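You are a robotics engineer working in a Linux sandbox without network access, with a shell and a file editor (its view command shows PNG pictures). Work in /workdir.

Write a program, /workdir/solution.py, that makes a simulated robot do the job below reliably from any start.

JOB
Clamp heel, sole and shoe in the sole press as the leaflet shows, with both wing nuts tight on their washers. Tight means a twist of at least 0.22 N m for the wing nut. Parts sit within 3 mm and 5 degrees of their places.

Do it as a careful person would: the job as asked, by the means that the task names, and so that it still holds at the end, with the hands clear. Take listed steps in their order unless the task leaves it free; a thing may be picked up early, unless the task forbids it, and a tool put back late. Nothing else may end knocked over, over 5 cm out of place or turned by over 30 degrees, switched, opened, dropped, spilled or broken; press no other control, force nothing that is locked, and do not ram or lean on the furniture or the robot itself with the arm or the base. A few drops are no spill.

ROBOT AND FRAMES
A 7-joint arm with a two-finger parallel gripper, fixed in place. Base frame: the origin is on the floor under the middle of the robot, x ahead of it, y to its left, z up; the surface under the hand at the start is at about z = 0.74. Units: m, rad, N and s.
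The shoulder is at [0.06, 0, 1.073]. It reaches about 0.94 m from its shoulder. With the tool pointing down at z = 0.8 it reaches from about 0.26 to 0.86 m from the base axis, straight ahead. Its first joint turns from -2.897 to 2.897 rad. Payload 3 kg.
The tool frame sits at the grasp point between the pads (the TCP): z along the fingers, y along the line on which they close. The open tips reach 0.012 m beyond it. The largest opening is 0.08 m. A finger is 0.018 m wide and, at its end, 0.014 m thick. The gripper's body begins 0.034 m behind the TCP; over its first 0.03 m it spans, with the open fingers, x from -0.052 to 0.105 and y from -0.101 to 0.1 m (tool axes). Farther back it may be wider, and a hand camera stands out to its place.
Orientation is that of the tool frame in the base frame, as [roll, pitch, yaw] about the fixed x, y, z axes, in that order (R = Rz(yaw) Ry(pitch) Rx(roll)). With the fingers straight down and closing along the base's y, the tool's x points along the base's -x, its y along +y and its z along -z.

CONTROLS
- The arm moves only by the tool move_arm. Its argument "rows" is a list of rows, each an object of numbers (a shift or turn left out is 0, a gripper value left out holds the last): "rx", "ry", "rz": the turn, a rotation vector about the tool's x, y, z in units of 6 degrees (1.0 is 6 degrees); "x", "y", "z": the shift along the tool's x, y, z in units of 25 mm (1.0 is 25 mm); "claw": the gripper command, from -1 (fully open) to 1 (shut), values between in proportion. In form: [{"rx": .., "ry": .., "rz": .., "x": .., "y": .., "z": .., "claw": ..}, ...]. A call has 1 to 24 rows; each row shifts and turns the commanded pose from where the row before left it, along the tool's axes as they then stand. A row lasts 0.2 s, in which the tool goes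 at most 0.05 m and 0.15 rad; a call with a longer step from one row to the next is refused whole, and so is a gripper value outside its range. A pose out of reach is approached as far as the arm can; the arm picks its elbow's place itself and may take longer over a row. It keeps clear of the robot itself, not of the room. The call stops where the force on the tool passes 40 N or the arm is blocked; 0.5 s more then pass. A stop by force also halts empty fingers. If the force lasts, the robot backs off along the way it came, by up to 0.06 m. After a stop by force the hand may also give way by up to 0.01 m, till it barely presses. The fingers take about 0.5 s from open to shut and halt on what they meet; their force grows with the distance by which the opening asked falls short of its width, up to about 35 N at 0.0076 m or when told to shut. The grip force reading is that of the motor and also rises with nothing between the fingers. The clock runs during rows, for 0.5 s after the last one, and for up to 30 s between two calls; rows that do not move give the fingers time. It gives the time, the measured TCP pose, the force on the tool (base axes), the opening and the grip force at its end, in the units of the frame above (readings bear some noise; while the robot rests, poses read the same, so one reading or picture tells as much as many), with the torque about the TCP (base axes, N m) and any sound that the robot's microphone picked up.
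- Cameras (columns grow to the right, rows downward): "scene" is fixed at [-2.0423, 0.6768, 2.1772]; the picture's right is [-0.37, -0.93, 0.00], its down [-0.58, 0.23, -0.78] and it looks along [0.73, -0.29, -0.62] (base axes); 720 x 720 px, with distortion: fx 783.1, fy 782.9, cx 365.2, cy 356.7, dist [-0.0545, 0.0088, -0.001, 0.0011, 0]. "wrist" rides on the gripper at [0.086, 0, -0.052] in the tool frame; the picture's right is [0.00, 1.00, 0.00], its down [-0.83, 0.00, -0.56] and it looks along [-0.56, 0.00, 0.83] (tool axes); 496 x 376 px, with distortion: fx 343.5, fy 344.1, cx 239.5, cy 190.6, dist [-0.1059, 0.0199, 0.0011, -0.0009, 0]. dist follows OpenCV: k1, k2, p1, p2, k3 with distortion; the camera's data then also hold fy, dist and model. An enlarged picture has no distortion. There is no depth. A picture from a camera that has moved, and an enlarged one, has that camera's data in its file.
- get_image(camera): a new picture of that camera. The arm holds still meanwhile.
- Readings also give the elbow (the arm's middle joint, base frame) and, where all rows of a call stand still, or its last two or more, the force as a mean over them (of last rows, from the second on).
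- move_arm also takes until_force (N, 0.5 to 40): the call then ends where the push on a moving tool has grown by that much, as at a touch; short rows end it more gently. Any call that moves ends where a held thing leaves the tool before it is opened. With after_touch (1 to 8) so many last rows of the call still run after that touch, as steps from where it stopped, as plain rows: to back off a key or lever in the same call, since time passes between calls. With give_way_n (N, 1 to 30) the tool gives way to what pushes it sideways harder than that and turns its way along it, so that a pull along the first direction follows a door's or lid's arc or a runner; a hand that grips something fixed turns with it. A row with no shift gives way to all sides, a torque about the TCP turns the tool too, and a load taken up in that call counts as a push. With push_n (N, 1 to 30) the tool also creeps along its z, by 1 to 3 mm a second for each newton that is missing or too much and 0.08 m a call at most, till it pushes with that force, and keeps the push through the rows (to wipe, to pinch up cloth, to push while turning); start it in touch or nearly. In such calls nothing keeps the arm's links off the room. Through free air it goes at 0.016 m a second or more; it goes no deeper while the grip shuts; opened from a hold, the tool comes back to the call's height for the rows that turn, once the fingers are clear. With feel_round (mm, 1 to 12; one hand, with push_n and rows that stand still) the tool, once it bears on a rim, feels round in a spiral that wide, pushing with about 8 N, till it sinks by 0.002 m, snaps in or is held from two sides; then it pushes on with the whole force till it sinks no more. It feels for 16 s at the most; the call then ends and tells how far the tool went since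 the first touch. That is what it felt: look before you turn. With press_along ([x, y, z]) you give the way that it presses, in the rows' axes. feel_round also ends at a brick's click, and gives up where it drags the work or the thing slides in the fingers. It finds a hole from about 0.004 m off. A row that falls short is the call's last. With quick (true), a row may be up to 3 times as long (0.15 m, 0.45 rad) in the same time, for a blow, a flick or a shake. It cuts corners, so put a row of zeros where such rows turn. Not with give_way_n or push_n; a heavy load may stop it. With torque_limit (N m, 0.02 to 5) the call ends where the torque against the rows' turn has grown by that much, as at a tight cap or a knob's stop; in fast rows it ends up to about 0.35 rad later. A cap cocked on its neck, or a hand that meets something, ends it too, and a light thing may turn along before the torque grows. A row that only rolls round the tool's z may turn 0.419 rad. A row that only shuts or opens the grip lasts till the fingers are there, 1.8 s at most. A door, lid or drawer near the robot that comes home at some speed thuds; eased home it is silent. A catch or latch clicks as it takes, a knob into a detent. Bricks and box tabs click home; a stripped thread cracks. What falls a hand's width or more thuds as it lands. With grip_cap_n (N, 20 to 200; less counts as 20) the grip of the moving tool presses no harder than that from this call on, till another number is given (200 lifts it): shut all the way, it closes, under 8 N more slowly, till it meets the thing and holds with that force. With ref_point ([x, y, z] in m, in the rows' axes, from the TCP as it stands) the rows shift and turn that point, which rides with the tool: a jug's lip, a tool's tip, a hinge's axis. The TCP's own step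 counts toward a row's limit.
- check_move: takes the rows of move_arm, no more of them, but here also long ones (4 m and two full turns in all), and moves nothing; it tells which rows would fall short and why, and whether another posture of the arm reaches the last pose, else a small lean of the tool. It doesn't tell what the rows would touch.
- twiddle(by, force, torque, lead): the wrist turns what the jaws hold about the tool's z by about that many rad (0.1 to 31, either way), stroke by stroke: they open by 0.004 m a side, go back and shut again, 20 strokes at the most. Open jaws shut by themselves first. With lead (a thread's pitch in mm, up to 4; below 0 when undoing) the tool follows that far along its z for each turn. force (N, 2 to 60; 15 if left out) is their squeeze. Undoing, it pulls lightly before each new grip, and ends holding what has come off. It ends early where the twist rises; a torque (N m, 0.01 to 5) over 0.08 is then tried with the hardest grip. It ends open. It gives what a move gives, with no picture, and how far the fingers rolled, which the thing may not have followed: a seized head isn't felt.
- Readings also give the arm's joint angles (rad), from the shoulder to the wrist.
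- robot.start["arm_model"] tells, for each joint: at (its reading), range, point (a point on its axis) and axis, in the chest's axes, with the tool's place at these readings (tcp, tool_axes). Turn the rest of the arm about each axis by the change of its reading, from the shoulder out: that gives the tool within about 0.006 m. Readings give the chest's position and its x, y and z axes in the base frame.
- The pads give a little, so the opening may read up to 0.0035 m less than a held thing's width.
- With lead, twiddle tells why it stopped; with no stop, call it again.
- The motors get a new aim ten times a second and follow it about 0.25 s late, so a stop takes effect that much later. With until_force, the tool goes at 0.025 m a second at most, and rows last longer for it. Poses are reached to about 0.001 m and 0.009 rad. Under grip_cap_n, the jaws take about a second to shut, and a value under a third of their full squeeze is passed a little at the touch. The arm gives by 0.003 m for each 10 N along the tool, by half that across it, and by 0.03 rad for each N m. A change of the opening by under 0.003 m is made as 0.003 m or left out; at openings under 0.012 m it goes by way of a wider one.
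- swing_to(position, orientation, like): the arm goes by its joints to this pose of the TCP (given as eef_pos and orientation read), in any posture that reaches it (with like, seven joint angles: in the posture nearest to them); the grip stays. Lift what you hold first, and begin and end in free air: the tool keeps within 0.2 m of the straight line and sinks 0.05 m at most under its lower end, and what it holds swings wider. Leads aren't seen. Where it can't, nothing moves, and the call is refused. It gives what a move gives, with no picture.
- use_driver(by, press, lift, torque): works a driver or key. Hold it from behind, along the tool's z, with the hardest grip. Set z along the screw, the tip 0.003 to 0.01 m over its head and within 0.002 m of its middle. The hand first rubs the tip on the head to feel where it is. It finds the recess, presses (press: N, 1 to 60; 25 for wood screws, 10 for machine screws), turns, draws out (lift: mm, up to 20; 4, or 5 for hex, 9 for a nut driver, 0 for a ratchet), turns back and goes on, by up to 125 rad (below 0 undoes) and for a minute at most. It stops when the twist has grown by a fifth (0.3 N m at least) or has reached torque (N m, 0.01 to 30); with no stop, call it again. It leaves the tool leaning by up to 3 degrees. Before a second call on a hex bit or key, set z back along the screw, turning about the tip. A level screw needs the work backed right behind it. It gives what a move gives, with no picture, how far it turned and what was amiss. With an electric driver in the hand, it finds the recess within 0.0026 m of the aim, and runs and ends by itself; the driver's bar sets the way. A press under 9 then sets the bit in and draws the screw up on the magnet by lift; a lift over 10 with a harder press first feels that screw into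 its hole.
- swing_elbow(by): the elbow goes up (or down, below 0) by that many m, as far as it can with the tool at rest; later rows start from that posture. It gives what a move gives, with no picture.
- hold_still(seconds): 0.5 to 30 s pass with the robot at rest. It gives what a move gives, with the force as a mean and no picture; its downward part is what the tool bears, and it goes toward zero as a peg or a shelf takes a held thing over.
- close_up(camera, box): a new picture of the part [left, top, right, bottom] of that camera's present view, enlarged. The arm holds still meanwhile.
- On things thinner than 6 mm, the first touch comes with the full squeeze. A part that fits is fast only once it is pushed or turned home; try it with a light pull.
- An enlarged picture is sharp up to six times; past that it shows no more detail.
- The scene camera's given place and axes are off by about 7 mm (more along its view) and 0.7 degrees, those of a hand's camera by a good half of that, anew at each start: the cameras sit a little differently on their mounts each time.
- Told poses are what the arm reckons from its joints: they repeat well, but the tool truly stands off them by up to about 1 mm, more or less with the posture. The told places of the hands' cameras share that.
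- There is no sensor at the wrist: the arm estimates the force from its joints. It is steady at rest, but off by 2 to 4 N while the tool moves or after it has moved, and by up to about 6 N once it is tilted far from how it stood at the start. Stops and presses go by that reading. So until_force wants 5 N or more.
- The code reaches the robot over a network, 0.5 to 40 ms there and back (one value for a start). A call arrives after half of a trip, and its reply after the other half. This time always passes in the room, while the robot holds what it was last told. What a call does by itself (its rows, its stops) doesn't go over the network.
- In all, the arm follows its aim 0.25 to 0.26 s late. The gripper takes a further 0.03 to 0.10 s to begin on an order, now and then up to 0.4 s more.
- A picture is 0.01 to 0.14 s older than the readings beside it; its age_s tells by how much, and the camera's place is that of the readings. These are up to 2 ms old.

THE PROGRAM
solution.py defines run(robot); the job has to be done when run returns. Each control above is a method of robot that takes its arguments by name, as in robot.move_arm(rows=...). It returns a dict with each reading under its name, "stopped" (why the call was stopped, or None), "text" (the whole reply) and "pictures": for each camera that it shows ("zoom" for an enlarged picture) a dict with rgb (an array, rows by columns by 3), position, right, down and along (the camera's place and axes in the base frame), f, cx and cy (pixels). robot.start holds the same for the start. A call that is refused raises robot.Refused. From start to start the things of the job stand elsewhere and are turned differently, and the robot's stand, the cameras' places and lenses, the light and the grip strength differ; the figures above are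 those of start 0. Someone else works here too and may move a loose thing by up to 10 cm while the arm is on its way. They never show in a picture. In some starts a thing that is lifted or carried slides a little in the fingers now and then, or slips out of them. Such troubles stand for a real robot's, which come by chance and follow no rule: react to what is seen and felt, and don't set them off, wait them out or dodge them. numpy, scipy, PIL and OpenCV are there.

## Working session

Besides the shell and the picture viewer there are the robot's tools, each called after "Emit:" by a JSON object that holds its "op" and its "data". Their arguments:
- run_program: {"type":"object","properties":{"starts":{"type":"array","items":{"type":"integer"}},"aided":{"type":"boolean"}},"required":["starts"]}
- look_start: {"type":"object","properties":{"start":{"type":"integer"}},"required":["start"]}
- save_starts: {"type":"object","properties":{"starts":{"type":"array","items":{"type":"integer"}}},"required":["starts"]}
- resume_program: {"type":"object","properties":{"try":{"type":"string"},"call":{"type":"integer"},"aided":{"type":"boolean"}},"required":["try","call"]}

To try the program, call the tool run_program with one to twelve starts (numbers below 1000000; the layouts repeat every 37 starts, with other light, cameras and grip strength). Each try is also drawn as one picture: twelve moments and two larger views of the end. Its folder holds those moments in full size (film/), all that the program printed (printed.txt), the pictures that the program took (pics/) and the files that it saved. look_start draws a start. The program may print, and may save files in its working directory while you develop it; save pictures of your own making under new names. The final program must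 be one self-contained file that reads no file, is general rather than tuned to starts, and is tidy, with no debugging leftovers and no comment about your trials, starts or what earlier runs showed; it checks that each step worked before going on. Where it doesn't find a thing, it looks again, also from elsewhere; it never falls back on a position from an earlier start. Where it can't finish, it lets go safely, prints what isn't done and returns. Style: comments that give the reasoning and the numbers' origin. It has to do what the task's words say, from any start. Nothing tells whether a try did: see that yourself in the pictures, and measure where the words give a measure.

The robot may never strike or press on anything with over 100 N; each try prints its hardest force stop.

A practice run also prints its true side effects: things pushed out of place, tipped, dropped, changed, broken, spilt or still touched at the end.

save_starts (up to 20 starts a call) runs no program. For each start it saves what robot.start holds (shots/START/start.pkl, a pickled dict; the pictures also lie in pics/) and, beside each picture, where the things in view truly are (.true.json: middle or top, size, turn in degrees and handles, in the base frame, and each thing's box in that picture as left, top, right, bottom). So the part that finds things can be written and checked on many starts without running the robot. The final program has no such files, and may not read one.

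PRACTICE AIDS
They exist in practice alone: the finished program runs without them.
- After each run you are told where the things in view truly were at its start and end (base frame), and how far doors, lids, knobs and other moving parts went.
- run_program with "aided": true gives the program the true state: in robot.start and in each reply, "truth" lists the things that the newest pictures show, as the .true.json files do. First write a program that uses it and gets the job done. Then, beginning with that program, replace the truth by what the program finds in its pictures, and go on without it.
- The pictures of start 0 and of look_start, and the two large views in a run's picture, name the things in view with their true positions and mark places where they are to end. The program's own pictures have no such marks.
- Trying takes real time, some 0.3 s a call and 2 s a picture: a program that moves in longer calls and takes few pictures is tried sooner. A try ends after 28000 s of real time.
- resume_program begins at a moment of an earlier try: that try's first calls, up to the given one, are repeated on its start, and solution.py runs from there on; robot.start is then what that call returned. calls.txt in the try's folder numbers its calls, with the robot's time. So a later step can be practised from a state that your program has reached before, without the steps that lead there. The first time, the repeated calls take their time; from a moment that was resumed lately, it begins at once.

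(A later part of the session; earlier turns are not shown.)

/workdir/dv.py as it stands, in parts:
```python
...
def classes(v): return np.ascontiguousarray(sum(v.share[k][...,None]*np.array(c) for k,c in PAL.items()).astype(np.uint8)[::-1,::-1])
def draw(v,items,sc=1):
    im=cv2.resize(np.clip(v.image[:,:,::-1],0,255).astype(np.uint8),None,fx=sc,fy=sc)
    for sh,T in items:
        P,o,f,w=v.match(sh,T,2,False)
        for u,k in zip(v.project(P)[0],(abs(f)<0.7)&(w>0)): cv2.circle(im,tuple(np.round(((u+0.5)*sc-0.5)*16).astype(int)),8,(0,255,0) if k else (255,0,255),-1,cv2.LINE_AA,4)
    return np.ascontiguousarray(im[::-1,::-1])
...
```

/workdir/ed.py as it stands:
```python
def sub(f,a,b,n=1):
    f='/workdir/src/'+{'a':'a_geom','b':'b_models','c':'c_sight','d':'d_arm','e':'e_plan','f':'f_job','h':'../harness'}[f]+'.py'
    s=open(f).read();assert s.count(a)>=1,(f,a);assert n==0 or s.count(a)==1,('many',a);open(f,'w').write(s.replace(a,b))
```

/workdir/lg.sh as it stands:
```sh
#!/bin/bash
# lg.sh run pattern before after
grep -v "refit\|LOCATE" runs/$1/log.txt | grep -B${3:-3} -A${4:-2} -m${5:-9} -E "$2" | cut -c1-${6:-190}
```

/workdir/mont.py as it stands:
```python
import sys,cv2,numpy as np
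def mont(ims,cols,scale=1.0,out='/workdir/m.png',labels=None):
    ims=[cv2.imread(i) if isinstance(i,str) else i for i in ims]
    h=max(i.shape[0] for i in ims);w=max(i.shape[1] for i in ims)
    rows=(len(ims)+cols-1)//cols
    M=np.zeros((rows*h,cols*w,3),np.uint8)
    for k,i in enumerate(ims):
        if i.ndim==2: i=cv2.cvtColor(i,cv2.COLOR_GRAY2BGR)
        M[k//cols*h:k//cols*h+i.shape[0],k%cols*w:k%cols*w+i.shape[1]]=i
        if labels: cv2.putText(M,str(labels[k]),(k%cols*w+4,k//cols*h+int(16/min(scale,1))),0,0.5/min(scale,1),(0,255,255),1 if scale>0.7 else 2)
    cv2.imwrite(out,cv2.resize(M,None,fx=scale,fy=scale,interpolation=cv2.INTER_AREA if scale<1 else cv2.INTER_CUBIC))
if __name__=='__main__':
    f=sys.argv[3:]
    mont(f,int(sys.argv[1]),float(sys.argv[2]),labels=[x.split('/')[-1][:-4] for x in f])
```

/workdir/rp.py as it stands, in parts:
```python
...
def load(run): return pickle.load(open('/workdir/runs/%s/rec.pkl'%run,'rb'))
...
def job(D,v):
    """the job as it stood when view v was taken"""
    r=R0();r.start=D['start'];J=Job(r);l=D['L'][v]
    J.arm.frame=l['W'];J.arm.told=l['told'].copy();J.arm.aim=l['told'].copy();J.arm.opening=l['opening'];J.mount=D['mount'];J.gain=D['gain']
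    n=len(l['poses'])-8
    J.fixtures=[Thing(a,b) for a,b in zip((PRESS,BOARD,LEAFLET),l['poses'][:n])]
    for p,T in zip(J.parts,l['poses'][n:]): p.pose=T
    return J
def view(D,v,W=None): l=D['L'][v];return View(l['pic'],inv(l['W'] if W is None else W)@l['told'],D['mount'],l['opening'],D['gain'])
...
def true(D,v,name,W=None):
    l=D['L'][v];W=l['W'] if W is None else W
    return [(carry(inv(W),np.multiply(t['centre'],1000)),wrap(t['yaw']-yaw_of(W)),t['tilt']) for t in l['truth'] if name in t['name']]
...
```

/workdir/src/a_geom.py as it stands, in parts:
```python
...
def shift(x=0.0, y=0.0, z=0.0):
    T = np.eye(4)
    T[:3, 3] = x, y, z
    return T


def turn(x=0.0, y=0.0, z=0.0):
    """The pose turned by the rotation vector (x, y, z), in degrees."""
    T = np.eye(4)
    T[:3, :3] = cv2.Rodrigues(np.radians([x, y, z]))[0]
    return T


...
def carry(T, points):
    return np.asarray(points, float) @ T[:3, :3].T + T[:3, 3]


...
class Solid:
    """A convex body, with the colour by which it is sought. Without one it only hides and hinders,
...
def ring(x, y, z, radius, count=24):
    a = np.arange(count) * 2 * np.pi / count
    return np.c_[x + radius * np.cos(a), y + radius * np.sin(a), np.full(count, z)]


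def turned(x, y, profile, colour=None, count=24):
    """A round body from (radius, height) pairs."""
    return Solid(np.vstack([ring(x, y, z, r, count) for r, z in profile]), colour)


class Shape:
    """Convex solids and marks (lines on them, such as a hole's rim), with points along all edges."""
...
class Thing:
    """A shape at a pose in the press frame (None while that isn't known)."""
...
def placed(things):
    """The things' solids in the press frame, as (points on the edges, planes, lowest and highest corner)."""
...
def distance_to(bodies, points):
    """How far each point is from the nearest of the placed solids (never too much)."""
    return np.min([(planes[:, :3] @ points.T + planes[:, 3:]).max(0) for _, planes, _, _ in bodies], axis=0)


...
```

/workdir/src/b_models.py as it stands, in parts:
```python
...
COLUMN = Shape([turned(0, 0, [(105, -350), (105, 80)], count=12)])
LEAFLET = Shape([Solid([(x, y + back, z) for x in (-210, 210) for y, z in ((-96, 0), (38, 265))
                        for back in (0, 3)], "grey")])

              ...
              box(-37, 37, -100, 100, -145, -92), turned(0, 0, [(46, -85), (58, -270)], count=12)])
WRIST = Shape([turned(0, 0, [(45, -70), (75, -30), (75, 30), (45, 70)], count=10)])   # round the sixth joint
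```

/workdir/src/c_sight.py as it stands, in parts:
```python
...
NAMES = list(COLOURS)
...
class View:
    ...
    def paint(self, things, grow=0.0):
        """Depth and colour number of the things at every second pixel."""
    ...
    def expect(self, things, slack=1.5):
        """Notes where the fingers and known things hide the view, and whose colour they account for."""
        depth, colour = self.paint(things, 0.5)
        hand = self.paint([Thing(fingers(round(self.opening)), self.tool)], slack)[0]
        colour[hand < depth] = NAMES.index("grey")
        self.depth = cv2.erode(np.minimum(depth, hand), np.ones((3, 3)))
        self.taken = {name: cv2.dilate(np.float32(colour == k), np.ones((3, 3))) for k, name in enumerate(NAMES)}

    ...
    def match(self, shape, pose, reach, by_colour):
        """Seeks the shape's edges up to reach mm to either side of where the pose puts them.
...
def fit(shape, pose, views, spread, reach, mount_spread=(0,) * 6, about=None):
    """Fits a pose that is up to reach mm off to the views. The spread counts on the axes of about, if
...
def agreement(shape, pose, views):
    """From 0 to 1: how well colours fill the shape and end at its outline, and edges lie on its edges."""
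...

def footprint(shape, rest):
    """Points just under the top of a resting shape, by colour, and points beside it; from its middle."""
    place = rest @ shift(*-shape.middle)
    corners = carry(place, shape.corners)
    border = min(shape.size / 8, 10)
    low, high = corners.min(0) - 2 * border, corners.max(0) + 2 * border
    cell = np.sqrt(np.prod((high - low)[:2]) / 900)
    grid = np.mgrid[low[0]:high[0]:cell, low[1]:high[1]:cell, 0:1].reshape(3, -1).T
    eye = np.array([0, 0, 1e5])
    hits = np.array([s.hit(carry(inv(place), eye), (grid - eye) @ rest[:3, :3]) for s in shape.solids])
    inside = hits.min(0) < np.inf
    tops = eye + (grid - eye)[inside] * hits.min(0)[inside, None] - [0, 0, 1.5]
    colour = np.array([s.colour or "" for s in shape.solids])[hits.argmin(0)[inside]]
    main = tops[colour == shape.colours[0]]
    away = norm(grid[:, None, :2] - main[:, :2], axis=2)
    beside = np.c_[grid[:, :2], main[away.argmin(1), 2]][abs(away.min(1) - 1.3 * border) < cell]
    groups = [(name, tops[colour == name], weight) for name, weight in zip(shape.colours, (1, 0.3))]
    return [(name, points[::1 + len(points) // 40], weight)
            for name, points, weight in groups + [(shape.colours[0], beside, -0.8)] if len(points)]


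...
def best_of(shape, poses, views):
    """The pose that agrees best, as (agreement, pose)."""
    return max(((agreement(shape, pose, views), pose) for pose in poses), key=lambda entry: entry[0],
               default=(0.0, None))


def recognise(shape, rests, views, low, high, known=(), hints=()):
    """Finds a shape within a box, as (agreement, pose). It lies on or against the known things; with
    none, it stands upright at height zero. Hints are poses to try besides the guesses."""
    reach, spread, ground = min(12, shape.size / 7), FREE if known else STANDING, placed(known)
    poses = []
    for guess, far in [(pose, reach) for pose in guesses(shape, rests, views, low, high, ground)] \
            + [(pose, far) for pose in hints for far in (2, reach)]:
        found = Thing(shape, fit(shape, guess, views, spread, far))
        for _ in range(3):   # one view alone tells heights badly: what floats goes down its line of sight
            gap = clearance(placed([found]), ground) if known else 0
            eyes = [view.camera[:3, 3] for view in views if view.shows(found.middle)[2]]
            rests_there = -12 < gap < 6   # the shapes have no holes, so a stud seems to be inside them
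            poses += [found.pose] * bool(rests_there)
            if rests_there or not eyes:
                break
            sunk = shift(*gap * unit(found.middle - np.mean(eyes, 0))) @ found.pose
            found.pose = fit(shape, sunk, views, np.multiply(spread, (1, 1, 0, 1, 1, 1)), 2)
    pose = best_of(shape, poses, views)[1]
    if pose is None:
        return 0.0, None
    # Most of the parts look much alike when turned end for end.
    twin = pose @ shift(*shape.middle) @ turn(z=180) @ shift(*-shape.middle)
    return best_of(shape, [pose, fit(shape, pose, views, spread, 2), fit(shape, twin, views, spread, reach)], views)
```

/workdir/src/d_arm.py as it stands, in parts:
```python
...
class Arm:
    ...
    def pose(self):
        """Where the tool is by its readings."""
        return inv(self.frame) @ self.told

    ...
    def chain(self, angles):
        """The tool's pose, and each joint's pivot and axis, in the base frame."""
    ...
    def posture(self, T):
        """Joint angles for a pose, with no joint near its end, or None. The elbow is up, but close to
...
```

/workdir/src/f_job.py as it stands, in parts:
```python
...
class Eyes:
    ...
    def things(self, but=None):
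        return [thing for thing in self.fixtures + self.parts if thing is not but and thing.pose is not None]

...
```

```bash
cd /workdir && echo == 1; grep -v "refit\|LOCATE\|survey" runs/018_start1/log.txt | awk -F'[# ]' '$2>=335 && $2<=500' | cut -c1-150; echo == 30;  grep -v "refit\|LOCATE\|survey" runs/018_start30/log.txt | grep -A13 -m1 "inspect wing" | cut -c1-150; echo == 12;  grep -v "refit\|LOCATE\|survey" runs/018_start12/log.txt | grep -A5 -m1 "inspect wing nut at the heel" | cut -c1-150
```

```text
== 1
#340 617s v90 inspect wing nut at the toe True 0.75 (150.4 -0.3 141.5 y149.9 t0.0) truth-[-0.3 -0.1  0.3] y-30 t0
#346 631s v93 inspect wing nut at the heel True 0.80 (185.4 -223.6 -3.6 y93.8 t40.5) truth-[-0.1 -0.3  1.1] y94 t41
#346 631s v93 pick w17 c6 tw40 ln0 
#358 655s v94   picked [-0.2 -0.  -0. ] [ 184.6 -232.    46.9] h91.5 F[-1.1 -0.2  0.8] M0.02 o16.2 q3 0.2
#358 655s v94 put (330.0 -150.0 0.5 y0.0 t3.5) ln37
#359 658s v94   travel failed (37.3 -26.1 22.2 y-28.0 t11.2) [ 287.  -175.5   39.5] h26.7 F[-0.6  1.3  0.2] M-0.09 o0.0 q3 0.3 [-1.141, 0.393, 0.274, 
#359 658s v94   down (288.5 -171.4 24.8 y21.6 t20.8) [ 287.  -175.5   39.5] h26.7 F[-0.6  1.3  0.2] M-0.09 o0.0 q3 0.3
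#378 692s v101 inspect wing nut at the heel True 0.86 (254.6 -162.8 12.9 y-150.6 t118.7) truth-[-0.5 -0.2 -0.2] y30 t118
#378 692s v101 pick w42 c11 tw67 ln1 
#390 739s v102   picked [-0.4  0.1 -0. ] [ 245.9 -149.1   49.6] h119.5 F[ 0.9  1.  -1.3] M0.05 o40.8 q3 -0.4
#390 739s v102 put (330.0 -150.0 12.7 y-150.6 t118.7) ln1
#392 741s v103   load [ 0.2 -0.   0.2] [-0. -0.  0.] truth-[-0.3  0.5  0.5] y30 t118
#397 748s v103   down (330.2 -150.3 12.8 y-150.6 t118.7) [ 322.  -135.7   12.7] h119.5 F[1.6 0.2 2.3] M0.17 o40.8 q3 -0.3
#408 766s v106 inspect wing nut at the heel True 0.87 (329.7 -149.6 12.6 y-150.3 t118.5) truth-[-0.5 -0.3  0. ] y30 t118
#408 766s v106 pick w42 c20 tw73 ln48 tips
#421 796s v107   picked [-0.  -0.3 -0. ] [ 311.9 -118.3   42. ] h120.0 F[-1.2 -1.6 -0.4] M-0.18 o40.5 q3 0.1
#421 796s v107 put (0.0 -0.1 133.8 y15.0 t7.0) ln63
#422 798s v107   travel failed (-36.1 263.8 203.7 y165.5 t18.5) [ 303.9 -115.   108.7] h124.2 F[-2.2  0.4  0. ] M0.05 o0.0 q3 0.1 [-0.597, 0.443, 0.13
#422 798s v107   down (313.0 -129.5 106.4 y-147.4 t118.7) [ 303.9 -115.   108.7] h124.2 F[-2.2  0.4  0. ] M0.05 o0.0 q3 0.1
#438 829s v114 inspect wing nut at the heel True 0.79 (317.4 -126.2 -0.3 y27.3 t0.0) truth-[-0.2  0.   0.1] y27 t0
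#438 829s v114 pick w17 c6 tw-20 ln0 
#450 851s v115   picked [-0.3  0.1 -0. ] [ 316.2 -127.    51.8] h27.6 F[ 1.1  2.  -1.5] M-0.08 o16.2 q3 0.0
#450 851s v115 put (-150.0 0.0 142.8 y-93.8 t0.0) ln0
#455 862s v117   load [0.1 0.1 0. ] [-0.  -0.   0.1] truth-[ 0.5 -0.4  0.1] y-94 t0
#460 868s v117   down (-149.8 0.4 142.6 y-93.6 t0.2) [-149.9    0.4  157.4] h-93.6 F[-2.2  0.8  2.4] M0.13 o16.2 q3 0.5
#462 875s v117   started (-150.5 -0.1 141.6 y26.3 t0.6) [-150.2   -0.1  156.4] h26.4 F[1.  2.1 5. ] M0.07 o16.2 q3 0.1
#470 889s v120 inspect wing nut at the heel True 0.79 (-150.0 -0.0 141.5 y-153.9 t0.0) truth-[-0.1 -0.1  0.3] y26 t0
#470 889s v120 CLAMP
#478 901s v121   reach (150.2 -0.1 141.5 y150.5 t0.0) dyaw 1 truth-[-0.4  0.2  0.3] y-30 t0
== 30
#304 547s v78 inspect wing nut at the toe False 0.82 (306.5 71.1 0.1 y-137.1 t0.4) truth-[ 0.1 -0.3 -0.4] y-137 t0
#310 559s v81 inspect wing nut at the toe True 0.82 (306.3 70.9 0.1 y-137.2 t0.0) truth-[ 0.3 -0.  -0.3] y-137 t0
#310 559s v81 pick w17 c6 tw157 ln0 
#322 582s v82   picked [ 0.4 -0.4 -0. ] [306.8  70.5  51.8] h-137.5 F[ 1.3 -1.3 -0.5] M0.00 o16.2 q3 0.1
#322 582s v82 put (150.0 0.0 142.8 y-122.0 t0.0) ln0
#326 588s v84   load [-0.2  0.1 -0. ] [-0.   0.   0.1] truth-[ 0.6 -0.2  0.4] y-122 t1
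#331 594s v84   down (149.9 0.0 142.4 y-121.8 t0.1) [149.9   0.3 157. ] h-121.7 F[ 1.8 -0.8  1.7] M0.28 o16.2 q3 0.2
#333 601s v84   started (150.0 0.5 141.7 y-2.3 t0.2) [149.8   0.4 156.3] h-2.2 F[-0.5 -1.7  4. ] M0.21 o16.2 q3 -0.2
#341 615s v87 inspect wing nut at the toe True 0.77 (150.4 -0.2 141.7 y-2.1 t0.0) truth-[0.4 0.3 0.1] y-2 t0
#347 628s v90 inspect wing nut at the heel True 0.82 (442.0 -169.2 3.7 y86.0 t118.5) truth-[ 0.7 -0.5 -0. ] y86 t118
#347 628s v90 pick w42 c19 tw135 ln19 tips
#361 658s v91   picked [-0.5 -0.8  0. ] [ 470.6 -171.8   41.5] h175.9 F[ 0.4  0.4 -1.8] M0.17 o40.5 q3 -0.2
#361 658s v91 put (90.4 -0.4 135.8 y45.0 t21.0) ln79
#364 666s v92   load [-0.6  0.2 -0.1] [-0.   0.   0.1] truth-[-0.   0.8  0.6] y44 t20
== 12
#301 540s v78 inspect wing nut at the heel True 0.87 (302.4 117.1 3.7 y176.2 t118.4) truth-[-0.4 -0.  -0.1] y176 t118
#301 540s v78 pick w42 c21 tw18 ln22 tips
   #306 STOP stopped in row 9: the arm was blocked (forearm on something outside); the commanded pose is now the measured o
Trying again: the fingers met something at the wing nut at the heel.
#323 609s v86 inspect wing nut at the heel True 0.87 (302.3 116.9 3.7 y-3.7 t118.4) truth-[-0.3  0.1 -0.1] y176 t118
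#323 609s v86 pick w42 c21 tw18 ln22 tips
```

```bash
cd /workdir && echo == 3; ./lg.sh 018_start3 "Trying" 4 1 4 170; echo == 7; tail -14 runs/018_start7/log.txt | cut -c1-170
```

```text
== 3
#52 102s v18   load [ 0.6 -0.1  0.2] [ 0.  -0.  -0.1] truth-[ 0.6  0.2 -0.1] y1 t1
#57 110s v18   down (-87.2 -0.0 14.3 y0.2 t0.1) [-82.8   0.5  29.3] h-179.9 F[-0.7 -2.2  1.6] M-0.04 o57.0 q3 -0.0
#65 123s v21 inspect heel True 0.77 (-87.4 -0.6 15.2 y0.4 t0.0) truth-[ 0.5  0.8 -1.1] y-0 t0
#71 134s v24 inspect sole True 0.72 (-365.9 -59.7 10.1 y90.4 t4.8) truth-[ 0.5  0.4 -2.1] y90 t0
Trying again: the sole can't be taken as it lies.
#79 150s v28 survey [[-87, 0], [-366, -60], [-252, -61], [-1, -170], [345, -50], [345, 10], [437, -14], None]
#86 172s v31 inspect sole True 0.89 (-365.4 -59.9 8.4 y90.2 t0.0) truth-[-0.2  0.6 -0.4] y90 t0
Trying again: the sole can't be taken as it lies.
#94 186s v35 survey [[-87, 0], [-366, -60], [-251, -61], [0, -170], [345, -50], None, [436, -14], [260, -234]]
--
#214 399s v61   load [-0.  -0.1  0. ] [-0.  -0.  -0.1] truth-[0.1 0.2 0.2] y180 t0
   #220 STOP stopped in row 4: it sank and bears again, or is held from two sides; the commanded pose is now the measured o
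   #221 STOP stopped in row 4: it sank and bears again, or is held from two sides; the commanded pose is now the measured o
#221 419s v61   down (2.2 -1.1 143.8 y1.9 t0.8) [  7.3  -0.7 155.6] h1.9 F[-2.6 -2.2 -1.1] M-0.56 o32.0 q3 -0.3
Trying again: the bar did not go down.
   #222 FORCE [13.6, 3.7, -15.5]
--
#253 483s v69 put (0.0 0.0 114.8 y0.0 t0.0) ln10
   #255 FORCE [17.9, -6.2, -0.8]
#255 487s v69   travel failed (4.9 -0.3 -1.6 y1.2 t0.8) [ 11.7   0.3 178.3] h178.8 F[17.9 -6.2 -0.8] M-2.59 o49.6 q3 0.3 [0.789, 0.674, 0.262, 1.501, -0.005, 0.942, -1.34
#255 487s v69   down (5.3 0.5 160.5 y-1.3 t0.7) [ 11.7   0.3 178.3] h178.8 F[17.9 -6.2 -0.8] M-2.59 o49.6 q3 0.3
Trying again: the hand was stopped on its way.
#266 506s v73 survey [[-87, 0], [0, 0], [0, 1], [75, -58], [342, -51], [-177, 74], [437, -15], [261, -234]]
== 7
#213 391s v58   load [-0.3  0.  -0. ] [-0.  0. -0.] truth-[0.3 0.6 0.2] y-11 t1
#213 391s v58   refit (-0.4 0.3 -0.1 y-0.0 t0.0)
#218 399s v58   down (150.3 0.3 135.4 y-149.4 t0.0) [150.2   0.  144.9] h50.6 F[-1.3  0.2  2.7] M0.02 o23.2 q3 -0.1
#220 403s v58 LOCATE washer at the toe
#226 412s v61   refit (0.3 -0.1 -0.0 y-0.0 t0.0)
#226 412s v61 inspect washer at the toe True 0.86 (149.3 0.0 132.7 y152.6 t0.0) truth-[ 0.  -0.2  0.2] y-20 t0
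#226 412s v61 LOCATE washer at the heel
#232 422s v64 inspect washer at the heel False 0.36 (290.2 138.7 6.7 y36.8 t64.6) truth-[ -32.1 -135.7   -0.2] y1 t28
#238 431s v67 inspect washer at the heel False 0.37 (290.1 133.9 1.7 y102.3 t48.5) truth-[ -32.1 -131.3    4.5] y1 t28
#244 440s v70 inspect washer at the heel False 0.38 (286.3 128.9 5.2 y-5.4 t40.3) truth-[ -27.4 -125.9    0.9] y1 t28
#250 448s v73 inspect washer at the heel False 0.38 (286.3 129.8 4.9 y-7.4 t41.8) truth-[ -27.4 -126.7    1.3] y1 t28
#256 457s v76 inspect washer at the heel False 0.38 (286.8 131.3 5.8 y174.7 t37.2) truth-[ -27.8 -128.3    0.3] y1 t28
#262 466s v79 inspect washer at the heel False 0.39 (290.7 130.9 5.3 y103.0 t43.7) truth-[ -32.6 -128.4    0.9] y1 t28
#262 466s v79 NOT DONE the washer at the heel was not found
```

```bash
cd /workdir && grep -H " leaflet" runs/01[78]*/log.txt | sed 's/runs\///;s/log.txt:#[0-9]* [0-9]*s//' | cut -c1-150; grep "inspect bar" runs/018_start3/log.txt | head -2; cat > d2.py <<'E'
from rp import *
import glob,os
ims=[]
for r in (3,7,12,13,26,1):
    D=load('018_start%d'%r);I=[i for i,l in enumerate(D['L']) if l['tag']=='leaflet']
    V=view(D,I[0]);V.expect([]);ims+=[draw(V,[(LEAFLET,D['L'][I[-1]+1]['poses'][2])]),classes(V)]
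mont(ims,4,0.8)
E
export OMP_NUM_THREADS=1 OPENBLAS_NUM_THREADS=1; python d2.py
```

```text
017_start17/ v7 leaflet (-48.3 259.1 0.9 y-8.6 t0.0) [(array([-44.7, 259.7, 124.7]), -9)]
017_start2/ v7 leaflet (16.3 262.0 0.6 y-10.3 t0.0) [(array([ 19. , 262.6, 123.7]), -10)]
017_start28/ v7 leaflet (54.3 281.4 -8.1 y12.7 t0.0) [(array([ 54. , 278.9, 123.8]), 13)]
017_start4/ v13 leaflet (0.3 243.2 -9.8 y-0.1 t0.0) [(array([  1.4, 240.3, 126.4]), 0)]
018_start1/ v9 leaflet (3.6 276.7 0.1 y-10.7 t0.0) []
018_start12/ v7 leaflet (103.9 253.3 0.3 y-6.1 t0.0) [(array([100.5, 255.8, 123.9]), -6)]
018_start13/ v7 leaflet (89.4 268.7 0.7 y6.0 t0.0) [(array([ 87.3, 270. , 124.1]), 6)]
018_start24/ v9 leaflet (87.6 245.5 1.1 y-1.1 t0.0) [(array([ 83.9, 247.7, 123.9]), -1)]
018_start26/ v7 leaflet (58.1 265.5 -9.5 y8.4 t0.0) [(array([ 58.4, 262.5, 123.9]), 9)]
018_start28/ v7 leaflet (53.8 281.7 -8.5 y12.6 t0.0) [(array([ 53.6, 279. , 123.9]), 13)]
018_start3/ v9 leaflet (40.9 255.1 -2.2 y5.3 t0.0) [(array([ 43.3, 255.9, 124. ]), 5)]
018_start30/ v8 leaflet (-5.2 288.2 -0.0 y-1.5 t0.0) []
018_start4/ v8 leaflet (-0.1 242.4 -9.8 y-0.1 t0.0) [(array([  0.8, 240.6, 124.2]), 0)]
018_start7/ v8 leaflet (52.0 221.1 1.6 y-1.2 t0.0) [(array([ 90.8, 221.8, 123.9]), -1)]
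#169 324s v54 inspect bar True 0.88 (-0.2 -170.1 56.0 y0.0 t0.0) truth-[ 0.   0.2 -0.7] y-0 t0
#199 371s v59 inspect bar True 0.89 (0.7 0.7 114.2 y-179.7 t0.0) truth-[ 0.2 -0.1  0. ] y-0 t0
```

View /workdir/m.png

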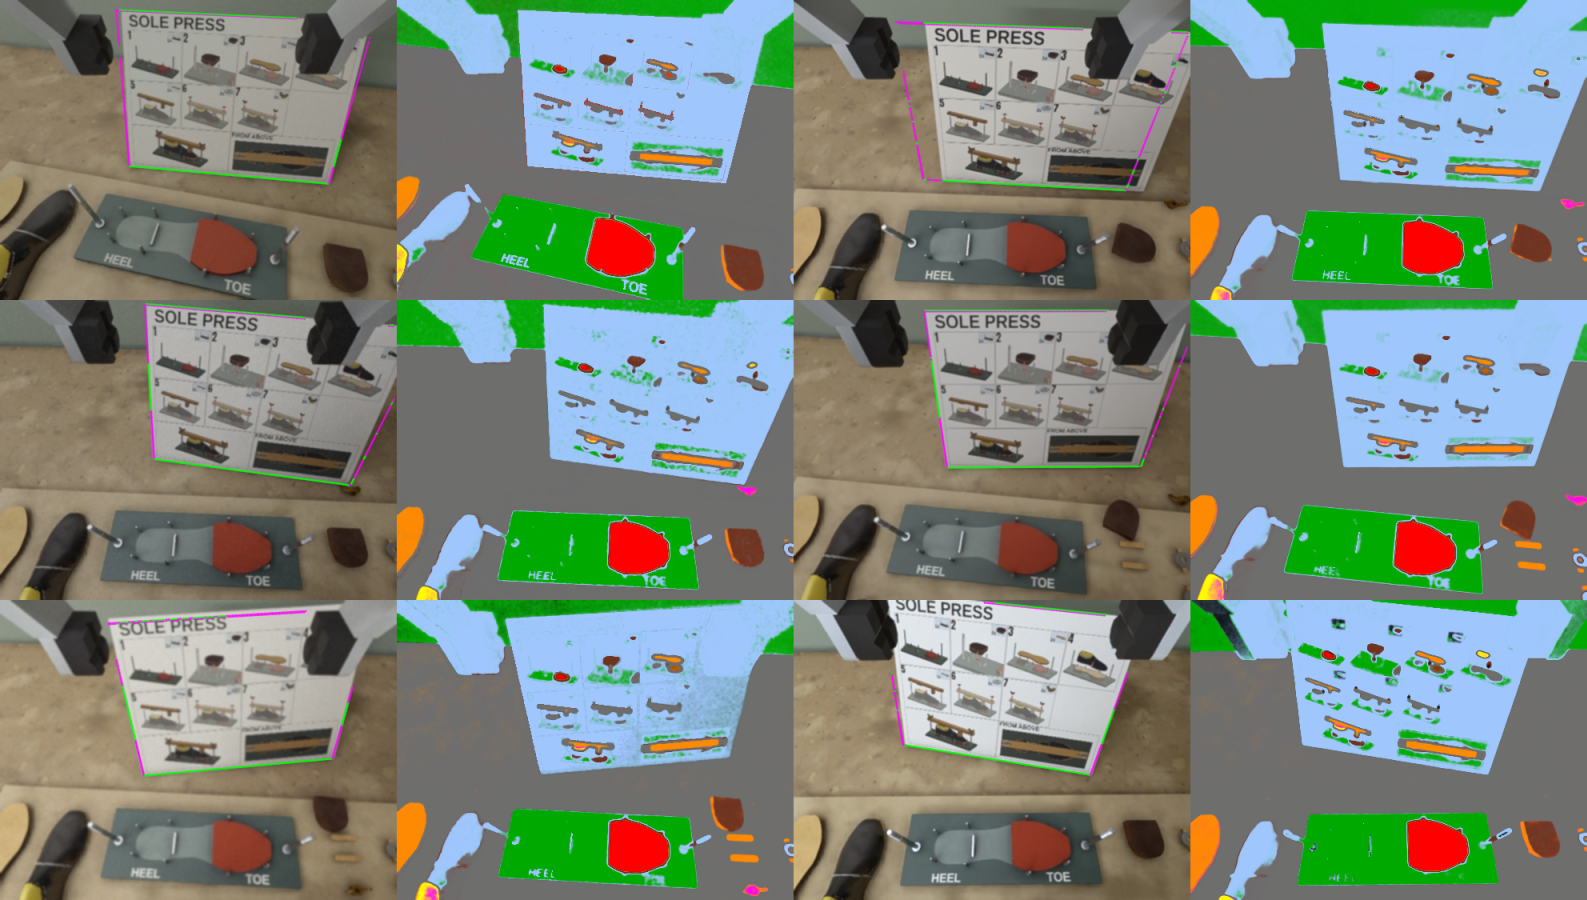

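```bash
cd /workdir && ls runs/018_start12/film; grep -c blocked runs/018_start12/log.txt; grep "STOP\|pick" runs/018_start12/log.txt | tail -20 | cut -c1-90| head -12; cat > d1.py <<'E'
from rp import *
D=load('018_start12');J=job(D,78);p=J.parts[7];A=J.arm;print(D['L'][78]['tag'],A.shoulder)
T=A.pose@shift(z=40);q=A.posture(T);_,P,X=A.chain(q);print(q.round(2).tolist());P=carry(inv(A.frame),P);X=X@A.frame[:3,:3]
print(np.c_[P,X*100]);print(distance_to(placed([J.fixtures[2]]),P))
print(np.c_[A.pivots,A.axes*100],A.rest)
E
export OMP_NUM_THREADS=1 OPENBLAS_NUM_THREADS=1; python d1.py
```

```text
00_0s.png
01_42s.png
02_79s.png
03_118s.png
04_171s.png
05_242s.png
06_299s.png
07_418s.png
08_602s.png
09_822s.png
10_953s.png
11_1139s.png
8
#238 418s v61   picked [ 0.1 -0.4 -0. ] [345.6   9.2  54.3] h82.0 F[-0.8 -0.4 -1.1] M-0.16
   #249 STOP stopped in row 4: it sank and bears again, or is held from two sides; the com
#263 470s v69 pick w17 c6 tw11 ln0 
#275 491s v70   picked [-0.2 -0.1 -0. ] [ 248.7 -219.4   51.1] h67.9 F[ 1.4 -0.7 -0.5] M-0
#301 540s v78 pick w42 c21 tw18 ln22 tips
   #306 STOP stopped in row 9: the arm was blocked (forearm on something outside); the com
#323 609s v86 pick w42 c21 tw18 ln22 tips
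   #328 STOP stopped in row 8: the arm was blocked (forearm on something outside); the com
#345 677s v94 pick w42 c21 tw18 ln22 tips
   #351 STOP stopped in row 2: the arm was blocked (forearm on something outside); the com
#368 747s v102 pick w42 c22 tw18 ln22 tips
   #374 STOP stopped in row 3: the arm was blocked (forearm on something outside); the com
pick wing nut at the heel [  32.31 -549.32  324.32]
[0.31, 0.87, 0.11, 1.72, 0.23, 0.21, -0.57]
[[  32.31 -549.32  324.32    0.      0.    100.  ]
 [  32.31 -549.32  324.32  -88.91   45.77    0.  ]
 [ 142.41 -335.31  529.08   34.86   67.72   64.8 ]
 [ 159.02 -284.09  466.57  -91.56   39.4     8.07]
 [ 245.7   -24.73  184.6    14.52   51.11  -84.71]
 [ 245.7   -24.73  184.6   -80.78   55.57   19.67]
 [ 300.25   80.05  112.26    2.53   36.62  -93.02]]
[779.52 779.52 671.6  596.37 230.78 230.78 100.  ]
[[  60.      0.02 1073.1     0.      0.    100.  ]
 [  60.      0.02 1073.1   -92.4    38.23    0.  ]
 [  52.01  -19.18 1388.4    -2.52   -6.08   99.78]
 [  81.38   57.73 1393.8   -93.45   35.6    -0.19]
 [ 206.35  384.98 1216.1    27.76   72.55  -62.97]
 [ 206.35  384.98 1216.1   -93.39   35.74   -0.01]
 [ 237.81  467.   1109.     -0.02   -0.07 -100.  ]] [ 1.18 -0.07  0.03  2.32  0.    0.89  1.2 ]
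```

View /workdir/runs/018_start12/film.png

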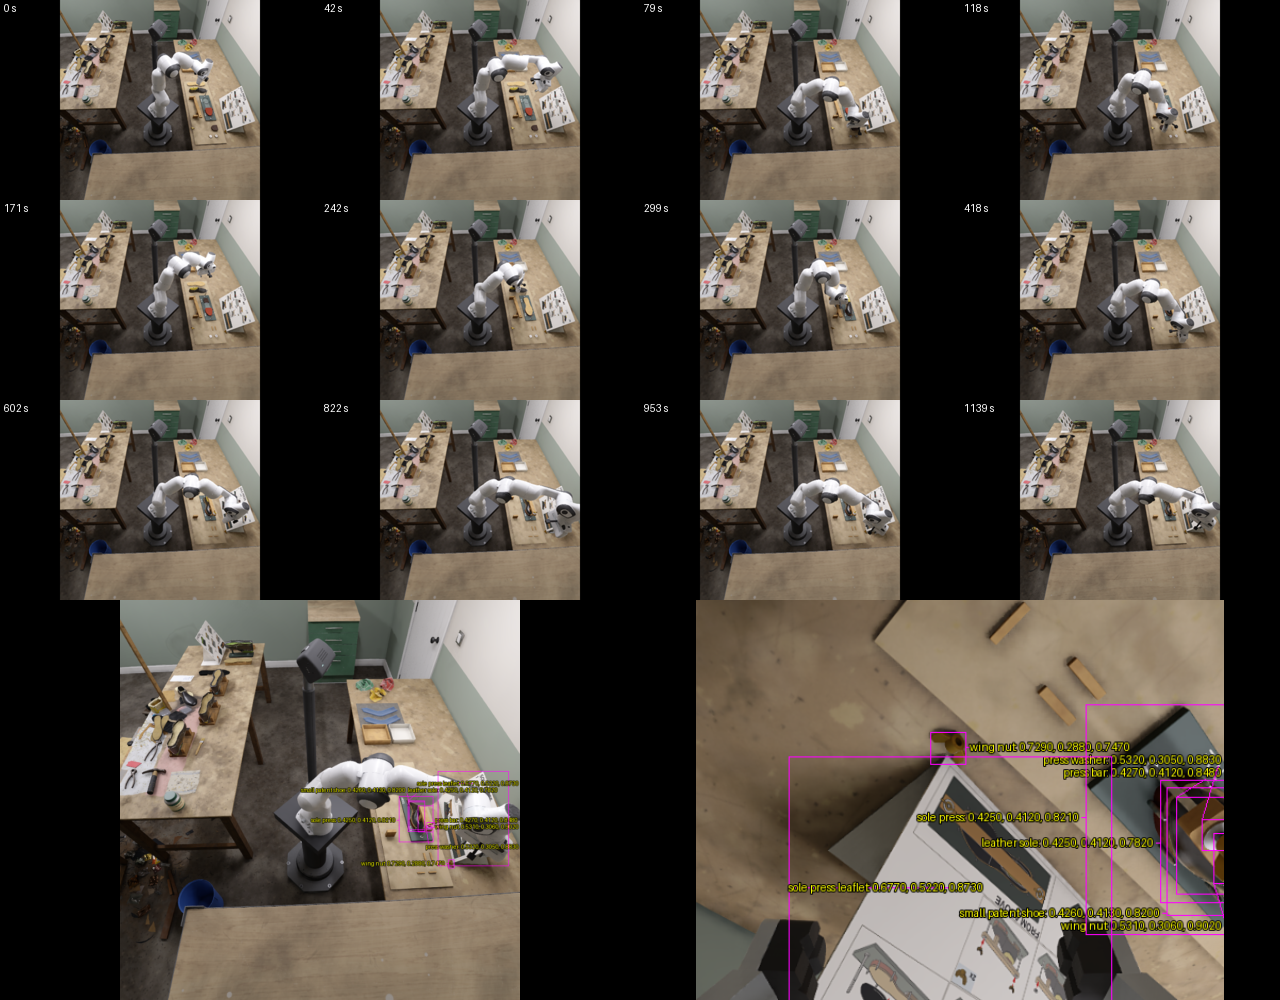

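```bash
cd /workdir && grep -v "refit\|LOCATE\|survey" runs/018_start1/log.txt | awk -F'[# ]' '$2>=180 && $2<=216' | cut -c1-150; echo; grep -v "refit\|LOCATE\|survey" runs/018_start30/log.txt | awk -F'[# ]' '$2>=364 && $2<=385' | cut -c1-150; for s in 28 1 24 30; do grep -h " tighten\| gap" runs/018_start$s/log.txt | cut -d' ' -f4- | sed 's/truth.*//' | tr '\n' ';' | cut -c1-900; echo; done; grep -A3 "pick w32\|pick w18" runs/018_start4/log.txt | tail -9 | cut -c1-150;  grep "inspect bar" runs/018_start4/log.txt | tail -2 | cut -c1-150
```

```text
#185 338s v52 inspect bar True 0.90 (-24.5 -200.4 51.7 y-169.9 t1.7) truth-[-0.1  0.1 -0.1] y-170 t2
#185 338s v52 pick w32 c6 tw96 ln12 
#198 360s v53   picked [ 0.  -0.1  0. ] [ -35.1 -202.   100.2] h-170.1 F[-1.5  2.1 -2.7] M0.12 o31.9 q3 -1.0
#198 360s v53 put (0.0 0.0 114.8 y0.0 t0.0) ln10
#201 368s v54   load [-0.2  0.1  0.1] [-0.  -0.   0.1] truth-[-0.9  0.1  0.1] y0 t1
#206 376s v54   down (0.1 -0.0 114.9 y-0.3 t0.3) [  5.4  -0.1 127.3] h-0.2 F[-0.1 -0.2  0.2] M-0.03 o31.9 q3 -0.8

#364 666s v92   load [-0.6  0.2 -0.1] [-0.   0.   0.1] truth-[-0.   0.8  0.6] y44 t20
#369 673s v92   down (90.0 -0.3 135.1 y45.1 t20.8) [ 86.8   3.1 155.2] h135.5 F[ 0.2 -1.9  2. ] M0.08 o40.5 q3 -0.2
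#377 689s v95 inspect wing nut at the heel True 0.74 (89.1 1.3 132.7 y-136.5 t0.0) truth-[ 0.2 -0.5  0.1] y43 t0
#377 689s v95 pick w17 c5 tw-41 ln0 
gap 1.74 z 136.90 expected 136.21 ;gap 1.42 z 136.38 expected 136.19 ;tighten  toe True 20 [0.38, 0.44, 0.4, 0.46, 0.54];tighten heel True 15 [0.43, 0.47, 0.37, 0.48, 0.63];tighten  toe True 5 [0.01, 0.32, 0.28, 0.45, 0.62];tighten heel True 5 [0.05, 0.47, 0.41, 0.42, 0.54];

gap 1.24 z 136.59 expected 136.17 ;gap 1.26 z 135.91 expected 136.13 ;tighten  toe True 36 [0.31, 0.36, 0.49, 0.35, 0.52];tighten heel True 15 [0.47, 0.38, 0.42, 0.47, 0.52];tighten  toe True 5 [0.02, 0.3, 0.17, 0.34, 0.64];tighten heel True 4 [0.1, 0.23, 0.35, 0.52];

gap 5.86 z 140.84 expected 141.05 ;gap 1.11 z 136.21 expected 135.98 ;gap 1.36 z 136.29 expected 136.20 ;tighten  toe True 32 [0.29, 0.28, 0.32, 0.4, 0.52];tighten heel True 15 [0.39, 0.45, 0.44, 0.42, 0.51];tighten  toe True 6 [0.46, 0.41, 0.42, 0.47, 0.61];tighten heel True 5 [0.02, 0.49, 0.39, 0.33, 0.52];

gap 1.08 z 136.34 expected 136.19 ;gap 1.32 z 136.21 expected 136.16 ;tighten  toe False 1 [0.22];tighten heel True 25 [0.36, 0.31, 0.28, 0.26, 0.54];tighten  toe True 11 [0.31, 0.39, 0.38, 0.39, 0.54];tighten heel True 4 [0.12, 0.39, 0.41, 0.62];tighten  toe False 4 [0.16, 0.31, 0.47, 0.53];tighten heel True 7 [0.43, 0.36, 0.46, 0.48, 0.52];tighten  toe True 5 [0.07, 0.45, 0.25, 0.43, 0.77];tighten heel True 4 [0.42, 0.44, 0.35, 0.5];tighten  toe True 6 [0.28, 0.32, 0.31, 0.46, 0.59];

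#36 73s v15 pick w18 c5 tw-17 ln10 
#48 94s v16   picked [-0.7  0.4  0. ] [  42.4 -205.8   53.8] h55.3 F[-0.2 -1.2 -3.2] M-0.09 o17.9 q3 0.1
#48 94s v16 put (1.2 -176.6 79.5 y1.5 t32.0) ln58
#50 99s v17   load [-1.2  0.2  0.7] [-0.5  1.   0.1] truth-[-1.1  0.   1.1] y2 t32
--
#169 315s v47 pick w32 c7 tw-62 ln5 
Trying again: the fingers missed the bar.
#181 338s v48 LOCATE bar
#189 353s v52 survey [[-87, 0], [-1, 0], [0, 0], [6, -203], [345, -49], [345, 11], [335, -207], [431, 1]]
#305 624s v104 inspect bar True 0.89 (5.8 -213.2 30.3 y19.5 t36.8) truth-[0.9 0.5 0.7] y20 t37
#322 664s v111 inspect bar True 0.89 (5.9 -213.0 30.4 y19.5 t36.9) truth-[0.8 0.3 0.6] y20 t37
```

```bash
cd /workdir && cat > d5.py <<'E'
from rp import *
import glob,itertools
def groups(D,prefix):
    I=[i for i,l in enumerate(D['L']) if l['tag'].startswith(prefix)]
    out=[]
    for i in I:
        if out and out[-1][-1]==i-1 and len(out[-1])<3 and D['L'][i]['tag']==D['L'][i-1]['tag']: out[-1].append(i)
        else: out.append([i])
    return out
if __name__=='__main__':
  for f in sorted(glob.glob('runs/01[78]*')):
    D=load(f[5:]);o=[]
    for k,n in ((0,'heel'),(2,'shoe'),(3,'bar')):
      for g in groups(D,'inspect '+n)[:3]:
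        if g[-1]+1>=len(D['L']): continue
        J=job(D,g[-1]+1);p=J.parts[k]
        if p.pose is None: continue
        V=[view(D,i,J.arm.frame) for i in g]
        for v in V: v.expect(J.things(but=p))
        sh=p.shape;tw=fit(sh,p.pose@shift(*sh.middle)@turn(z=180)@shift(*-sh.middle),V,FREE,min(12,sh.size/7))
        o.append('%s z%d %.2f/%.2f'%(n[0],p.pose[2,3],agreement(sh,p.pose,V),agreement(sh,tw,V)))
    print(f[9:],'; '.join(o))
E
cat > d6.py <<'E'
from rp import *
import glob
from scipy.optimize import minimize
S=[]
for f in sorted(glob.glob('runs/01[78]*')):
    D=load(f[5:])
    for i,l in enumerate(D['L']):
        t=true(D,i,'leaflet')
        if l['tag']=='leaflet' and t: V=view(D,i);V.expect([],4);S.append((V,shift(*t[0][0][:2],-9)@turn(z=t[0][1])))
def model(q): return Shape([Solid([(x,y+b,z) for x in (-q[0],q[0]) for y,z in ((q[1],q[4]),(q[2],q[3])) for b in (0,3)],'grey')])
q=np.array([210,-96,38,265,0.])
for reach in (20,12,8,5,5):
    rows=[];rhs=[]
    for V,T in S:
        P,o,f,w=V.match(model(q),T,reach,True);P=carry(inv(T),P);o=o@T[:3,:3];t=(P[:,2]-q[4])/(q[3]-q[4])
        w=np.sqrt(w/(1+(f/(reach/3))**2))
        rows.append(np.c_[o[:,0]*P[:,0]/q[0],o[:,1]*(1-t),o[:,1]*t,o[:,2]*t,o[:,2]*(1-t)]*w[:,None]);rhs.append(f*w)
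    A=np.vstack(rows+[np.eye(5)*2]);b=np.concatenate(rhs+[np.zeros(5)]);q+=np.linalg.lstsq(A,b,rcond=None)[0];print(q,b.std())
E
export OMP_NUM_THREADS=1 OPENBLAS_NUM_THREADS=1; python d5.py > /tmp/a & python d6.py; wait; cat /tmp/a; python -c "
import json
print([t for t in json.load(open('/workdir/shots/1/pics/000_scene.true.json'))['things'] if 'leaf' in t['name']])"
```

```text
[208.96 -94.03  46.18 268.51   3.26] 2.0218984002598184
[209.07 -94.31  48.62 267.75   4.09] 0.7898468564596146
[209.15 -94.48  49.57 267.28   4.4 ] 0.6456865329862364
[209.18 -94.54  50.04 267.01   4.46] 0.5312084940315973
[209.22 -94.56  50.36 266.83   4.49] 0.5299010340624676
start17 h z7 0.84/0.50; h z0 0.85/0.48; h z15 0.85/0.43; s z0 0.79/0.00; s z0 0.78/0.00; s z0 0.75/0.00; b z56 0.88/0.84; b z114 0.87/0.89
start2 h z8 0.80/0.41; h z0 0.81/0.41; h z15 0.80/0.41; s z0 0.83/0.01; s z0 0.83/0.01; s z36 0.84/0.00; b z55 0.91/0.87; b z113 0.91/0.91
start28 h z8 0.83/0.45; h z8 0.84/0.46; h z8 0.81/0.45
start4 b z16 0.82/0.64; b z16 0.86/0.68; b z16 0.87/0.69
start1 h z8 0.85/0.45; h z0 0.81/0.45; h z15 0.81/0.43; s z0 0.80/0.01; s z35 0.84/0.00; b z51 0.90/0.85; b z114 0.89/0.89
start12 h z8 0.88/0.46; h z0 0.86/0.43; h z15 0.82/0.44; s z0 0.78/0.00; s z36 0.85/0.00; b z35 0.88/0.87; b z114 0.87/0.87
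start13 b z15 0.91/0.71
start24 h z7 0.85/0.48; h z0 0.84/0.44; h z15 0.76/0.43; s z0 0.80/0.01; s z35 0.82/0.00; b z15 0.91/0.67; b z35 0.94/0.94; b z35 0.90/0.90
start26 b z14 0.81/0.65
start28 h z8 0.84/0.46; h z0 0.85/0.42; h z14 0.74/0.42; s z0 0.63/0.00; s z35 0.84/0.00; b z55 0.87/0.83; b z114 0.90/0.89
start3 h z8 0.86/0.46; h z15 0.77/0.40; s z0 0.75/0.00; s z36 0.63/0.01; b z55 0.88/0.84; b z114 0.89/0.88; b z82 0.89/0.87
start30 h z6 0.83/0.47; h z15 0.81/0.44; s z0 0.80/0.00; s z36 0.82/0.00; b z16 0.92/0.68; b z47 0.93/0.79; b z55 0.91/0.87
start4 h z4 0.75/0.38; h z15 0.75/0.45; s z0 0.72/0.00; s z36 0.82/0.00; b z15 0.84/0.65; b z35 0.90/0.88; b z36 0.88/0.88
start7 h z8 0.86/0.48; h z15 0.78/0.43; s z0 0.70/0.00; s z36 0.82/0.00; b z54 0.90/0.87; b z114 0.92/0.92
[]
```

```bash
cd /workdir && python - <<'E'
from ed import sub
s=open('src/c_sight.py').read()
a=s.index('    # Most of the parts look much alike')
s=s[:a]+'''    # Some parts look much alike when turned end for end. Only where the two differ is there anything to go by.
    pose = best_of(shape, [pose, fit(shape, pose, views, spread, 2)], views)[1]
    twin = pose @ shift(*shape.middle) @ turn(z=180) @ shift(*-shape.middle)
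    both = [best_of(shape, [T], views) for T in (pose, fit(shape, twin, views, spread, reach))]
    lead = both[0][0] - both[1][0]
    return both[int((lead if abs(lead) > 0.1 else preference(shape, pose, twin, views)) < 0)]
'''
s=s.replace('''def footprint(''','''def preference(shape, pose, other, views):
    """The area (mm²) whose colour speaks for one pose rather than the other, less that which speaks against."""
    area = 0.0
    for view in views:
        for T, sign in ((pose, 1), (other, -1)):
            depth, colour = view.paint([Thing(shape, T)])
            for name in shape.colours:
                own = (colour == NAMES.index(name)) & (depth < view.depth + 3) & (view.taken[name] == 0)
                area += sign * ((2 * view.share[name][::2, ::2][own] - 1) * (2 * depth[own] / view.f) ** 2).sum()
    return area


def footprint(''')
open('src/c_sight.py','w').write(s)
sub('b','''LEAFLET = Shape([Solid([(x, y + back, z) for x in (-210, 210) for y, z in ((-96, 0), (38, 265))
                        for back in (0, 3)], "grey")])''','''LEAFLET = Shape([Solid([(x, y + back, z) for x in (-209.3, 209.3) for y, z in ((-94.5, 4.5), (50.4, 267))
                        for back in (0, 3)], "grey"),
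                 Solid([(x, y, z) for x in (-205, 205) for y, z in ((-90, 0), (52, 260), (97, 0))], looks="grey")])''')
sub('b','''WRIST = Shape([turned(0, 0, [(45, -70), (75, -30), (75, 30), (45, 70)], count=10)])   # round the sixth joint''',
'''# The forearm, from the sixth joint: z is that joint's axis, along which it bulges, and x points to the elbow.
FOREARM = Shape([Solid(np.vstack([ring(0, 0, -55, 55, 10), ring(0, 0, 135, 50, 10), ring(0, 0, 200, 60, 8)[:, ::-1]]))])''')
E
sed -i "s/o.append('%s z%d %.2f\/%.2f'%(n\[0\],p.pose\[2,3\],agreement(sh,p.pose,V),agreement(sh,tw,V)))/o.append('z%d %d (%d)'%(p.pose[2,3],preference(sh,p.pose,p.pose@turn(z=180),V),wrap(np.degrees(np.arctan2(p.pose[1,0],p.pose[0,0]))-true(D,g[-1],'bar')[0][1])))/; s/((0,'heel'),(2,'shoe'),(3,'bar'))/((3,'bar'),)/" d5.py; export OMP_NUM_THREADS=1 OPENBLAS_NUM_THREADS=1; python d5.py
```

```text
start17 z56 816 (0); z114 596 (0)
start2 z55 875 (0); z113 716 (0)
start28 
start4 z16 8751 (0); z16 9156 (0); z16 9206 (0)
start1 z51 690 (0); z114 627 (0)
start12 z35 415 (0); z114 643 (0)
start13 z15 8522 (0)
start24 z15 11986 (0); z35 221 (0); z35 412 (0)
start26 z14 8149 (0)
start28 z55 803 (0); z114 1031 (0)
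start3 z55 716 (0); z114 -741 (-179); z82 740 (0)
start30 z16 11752 (0); z47 6182 (0); z55 940 (0)
start4 z15 8960 (0); z35 523 (0); z36 447 (0)
start7 z54 808 (0); z114 889 (0)
```

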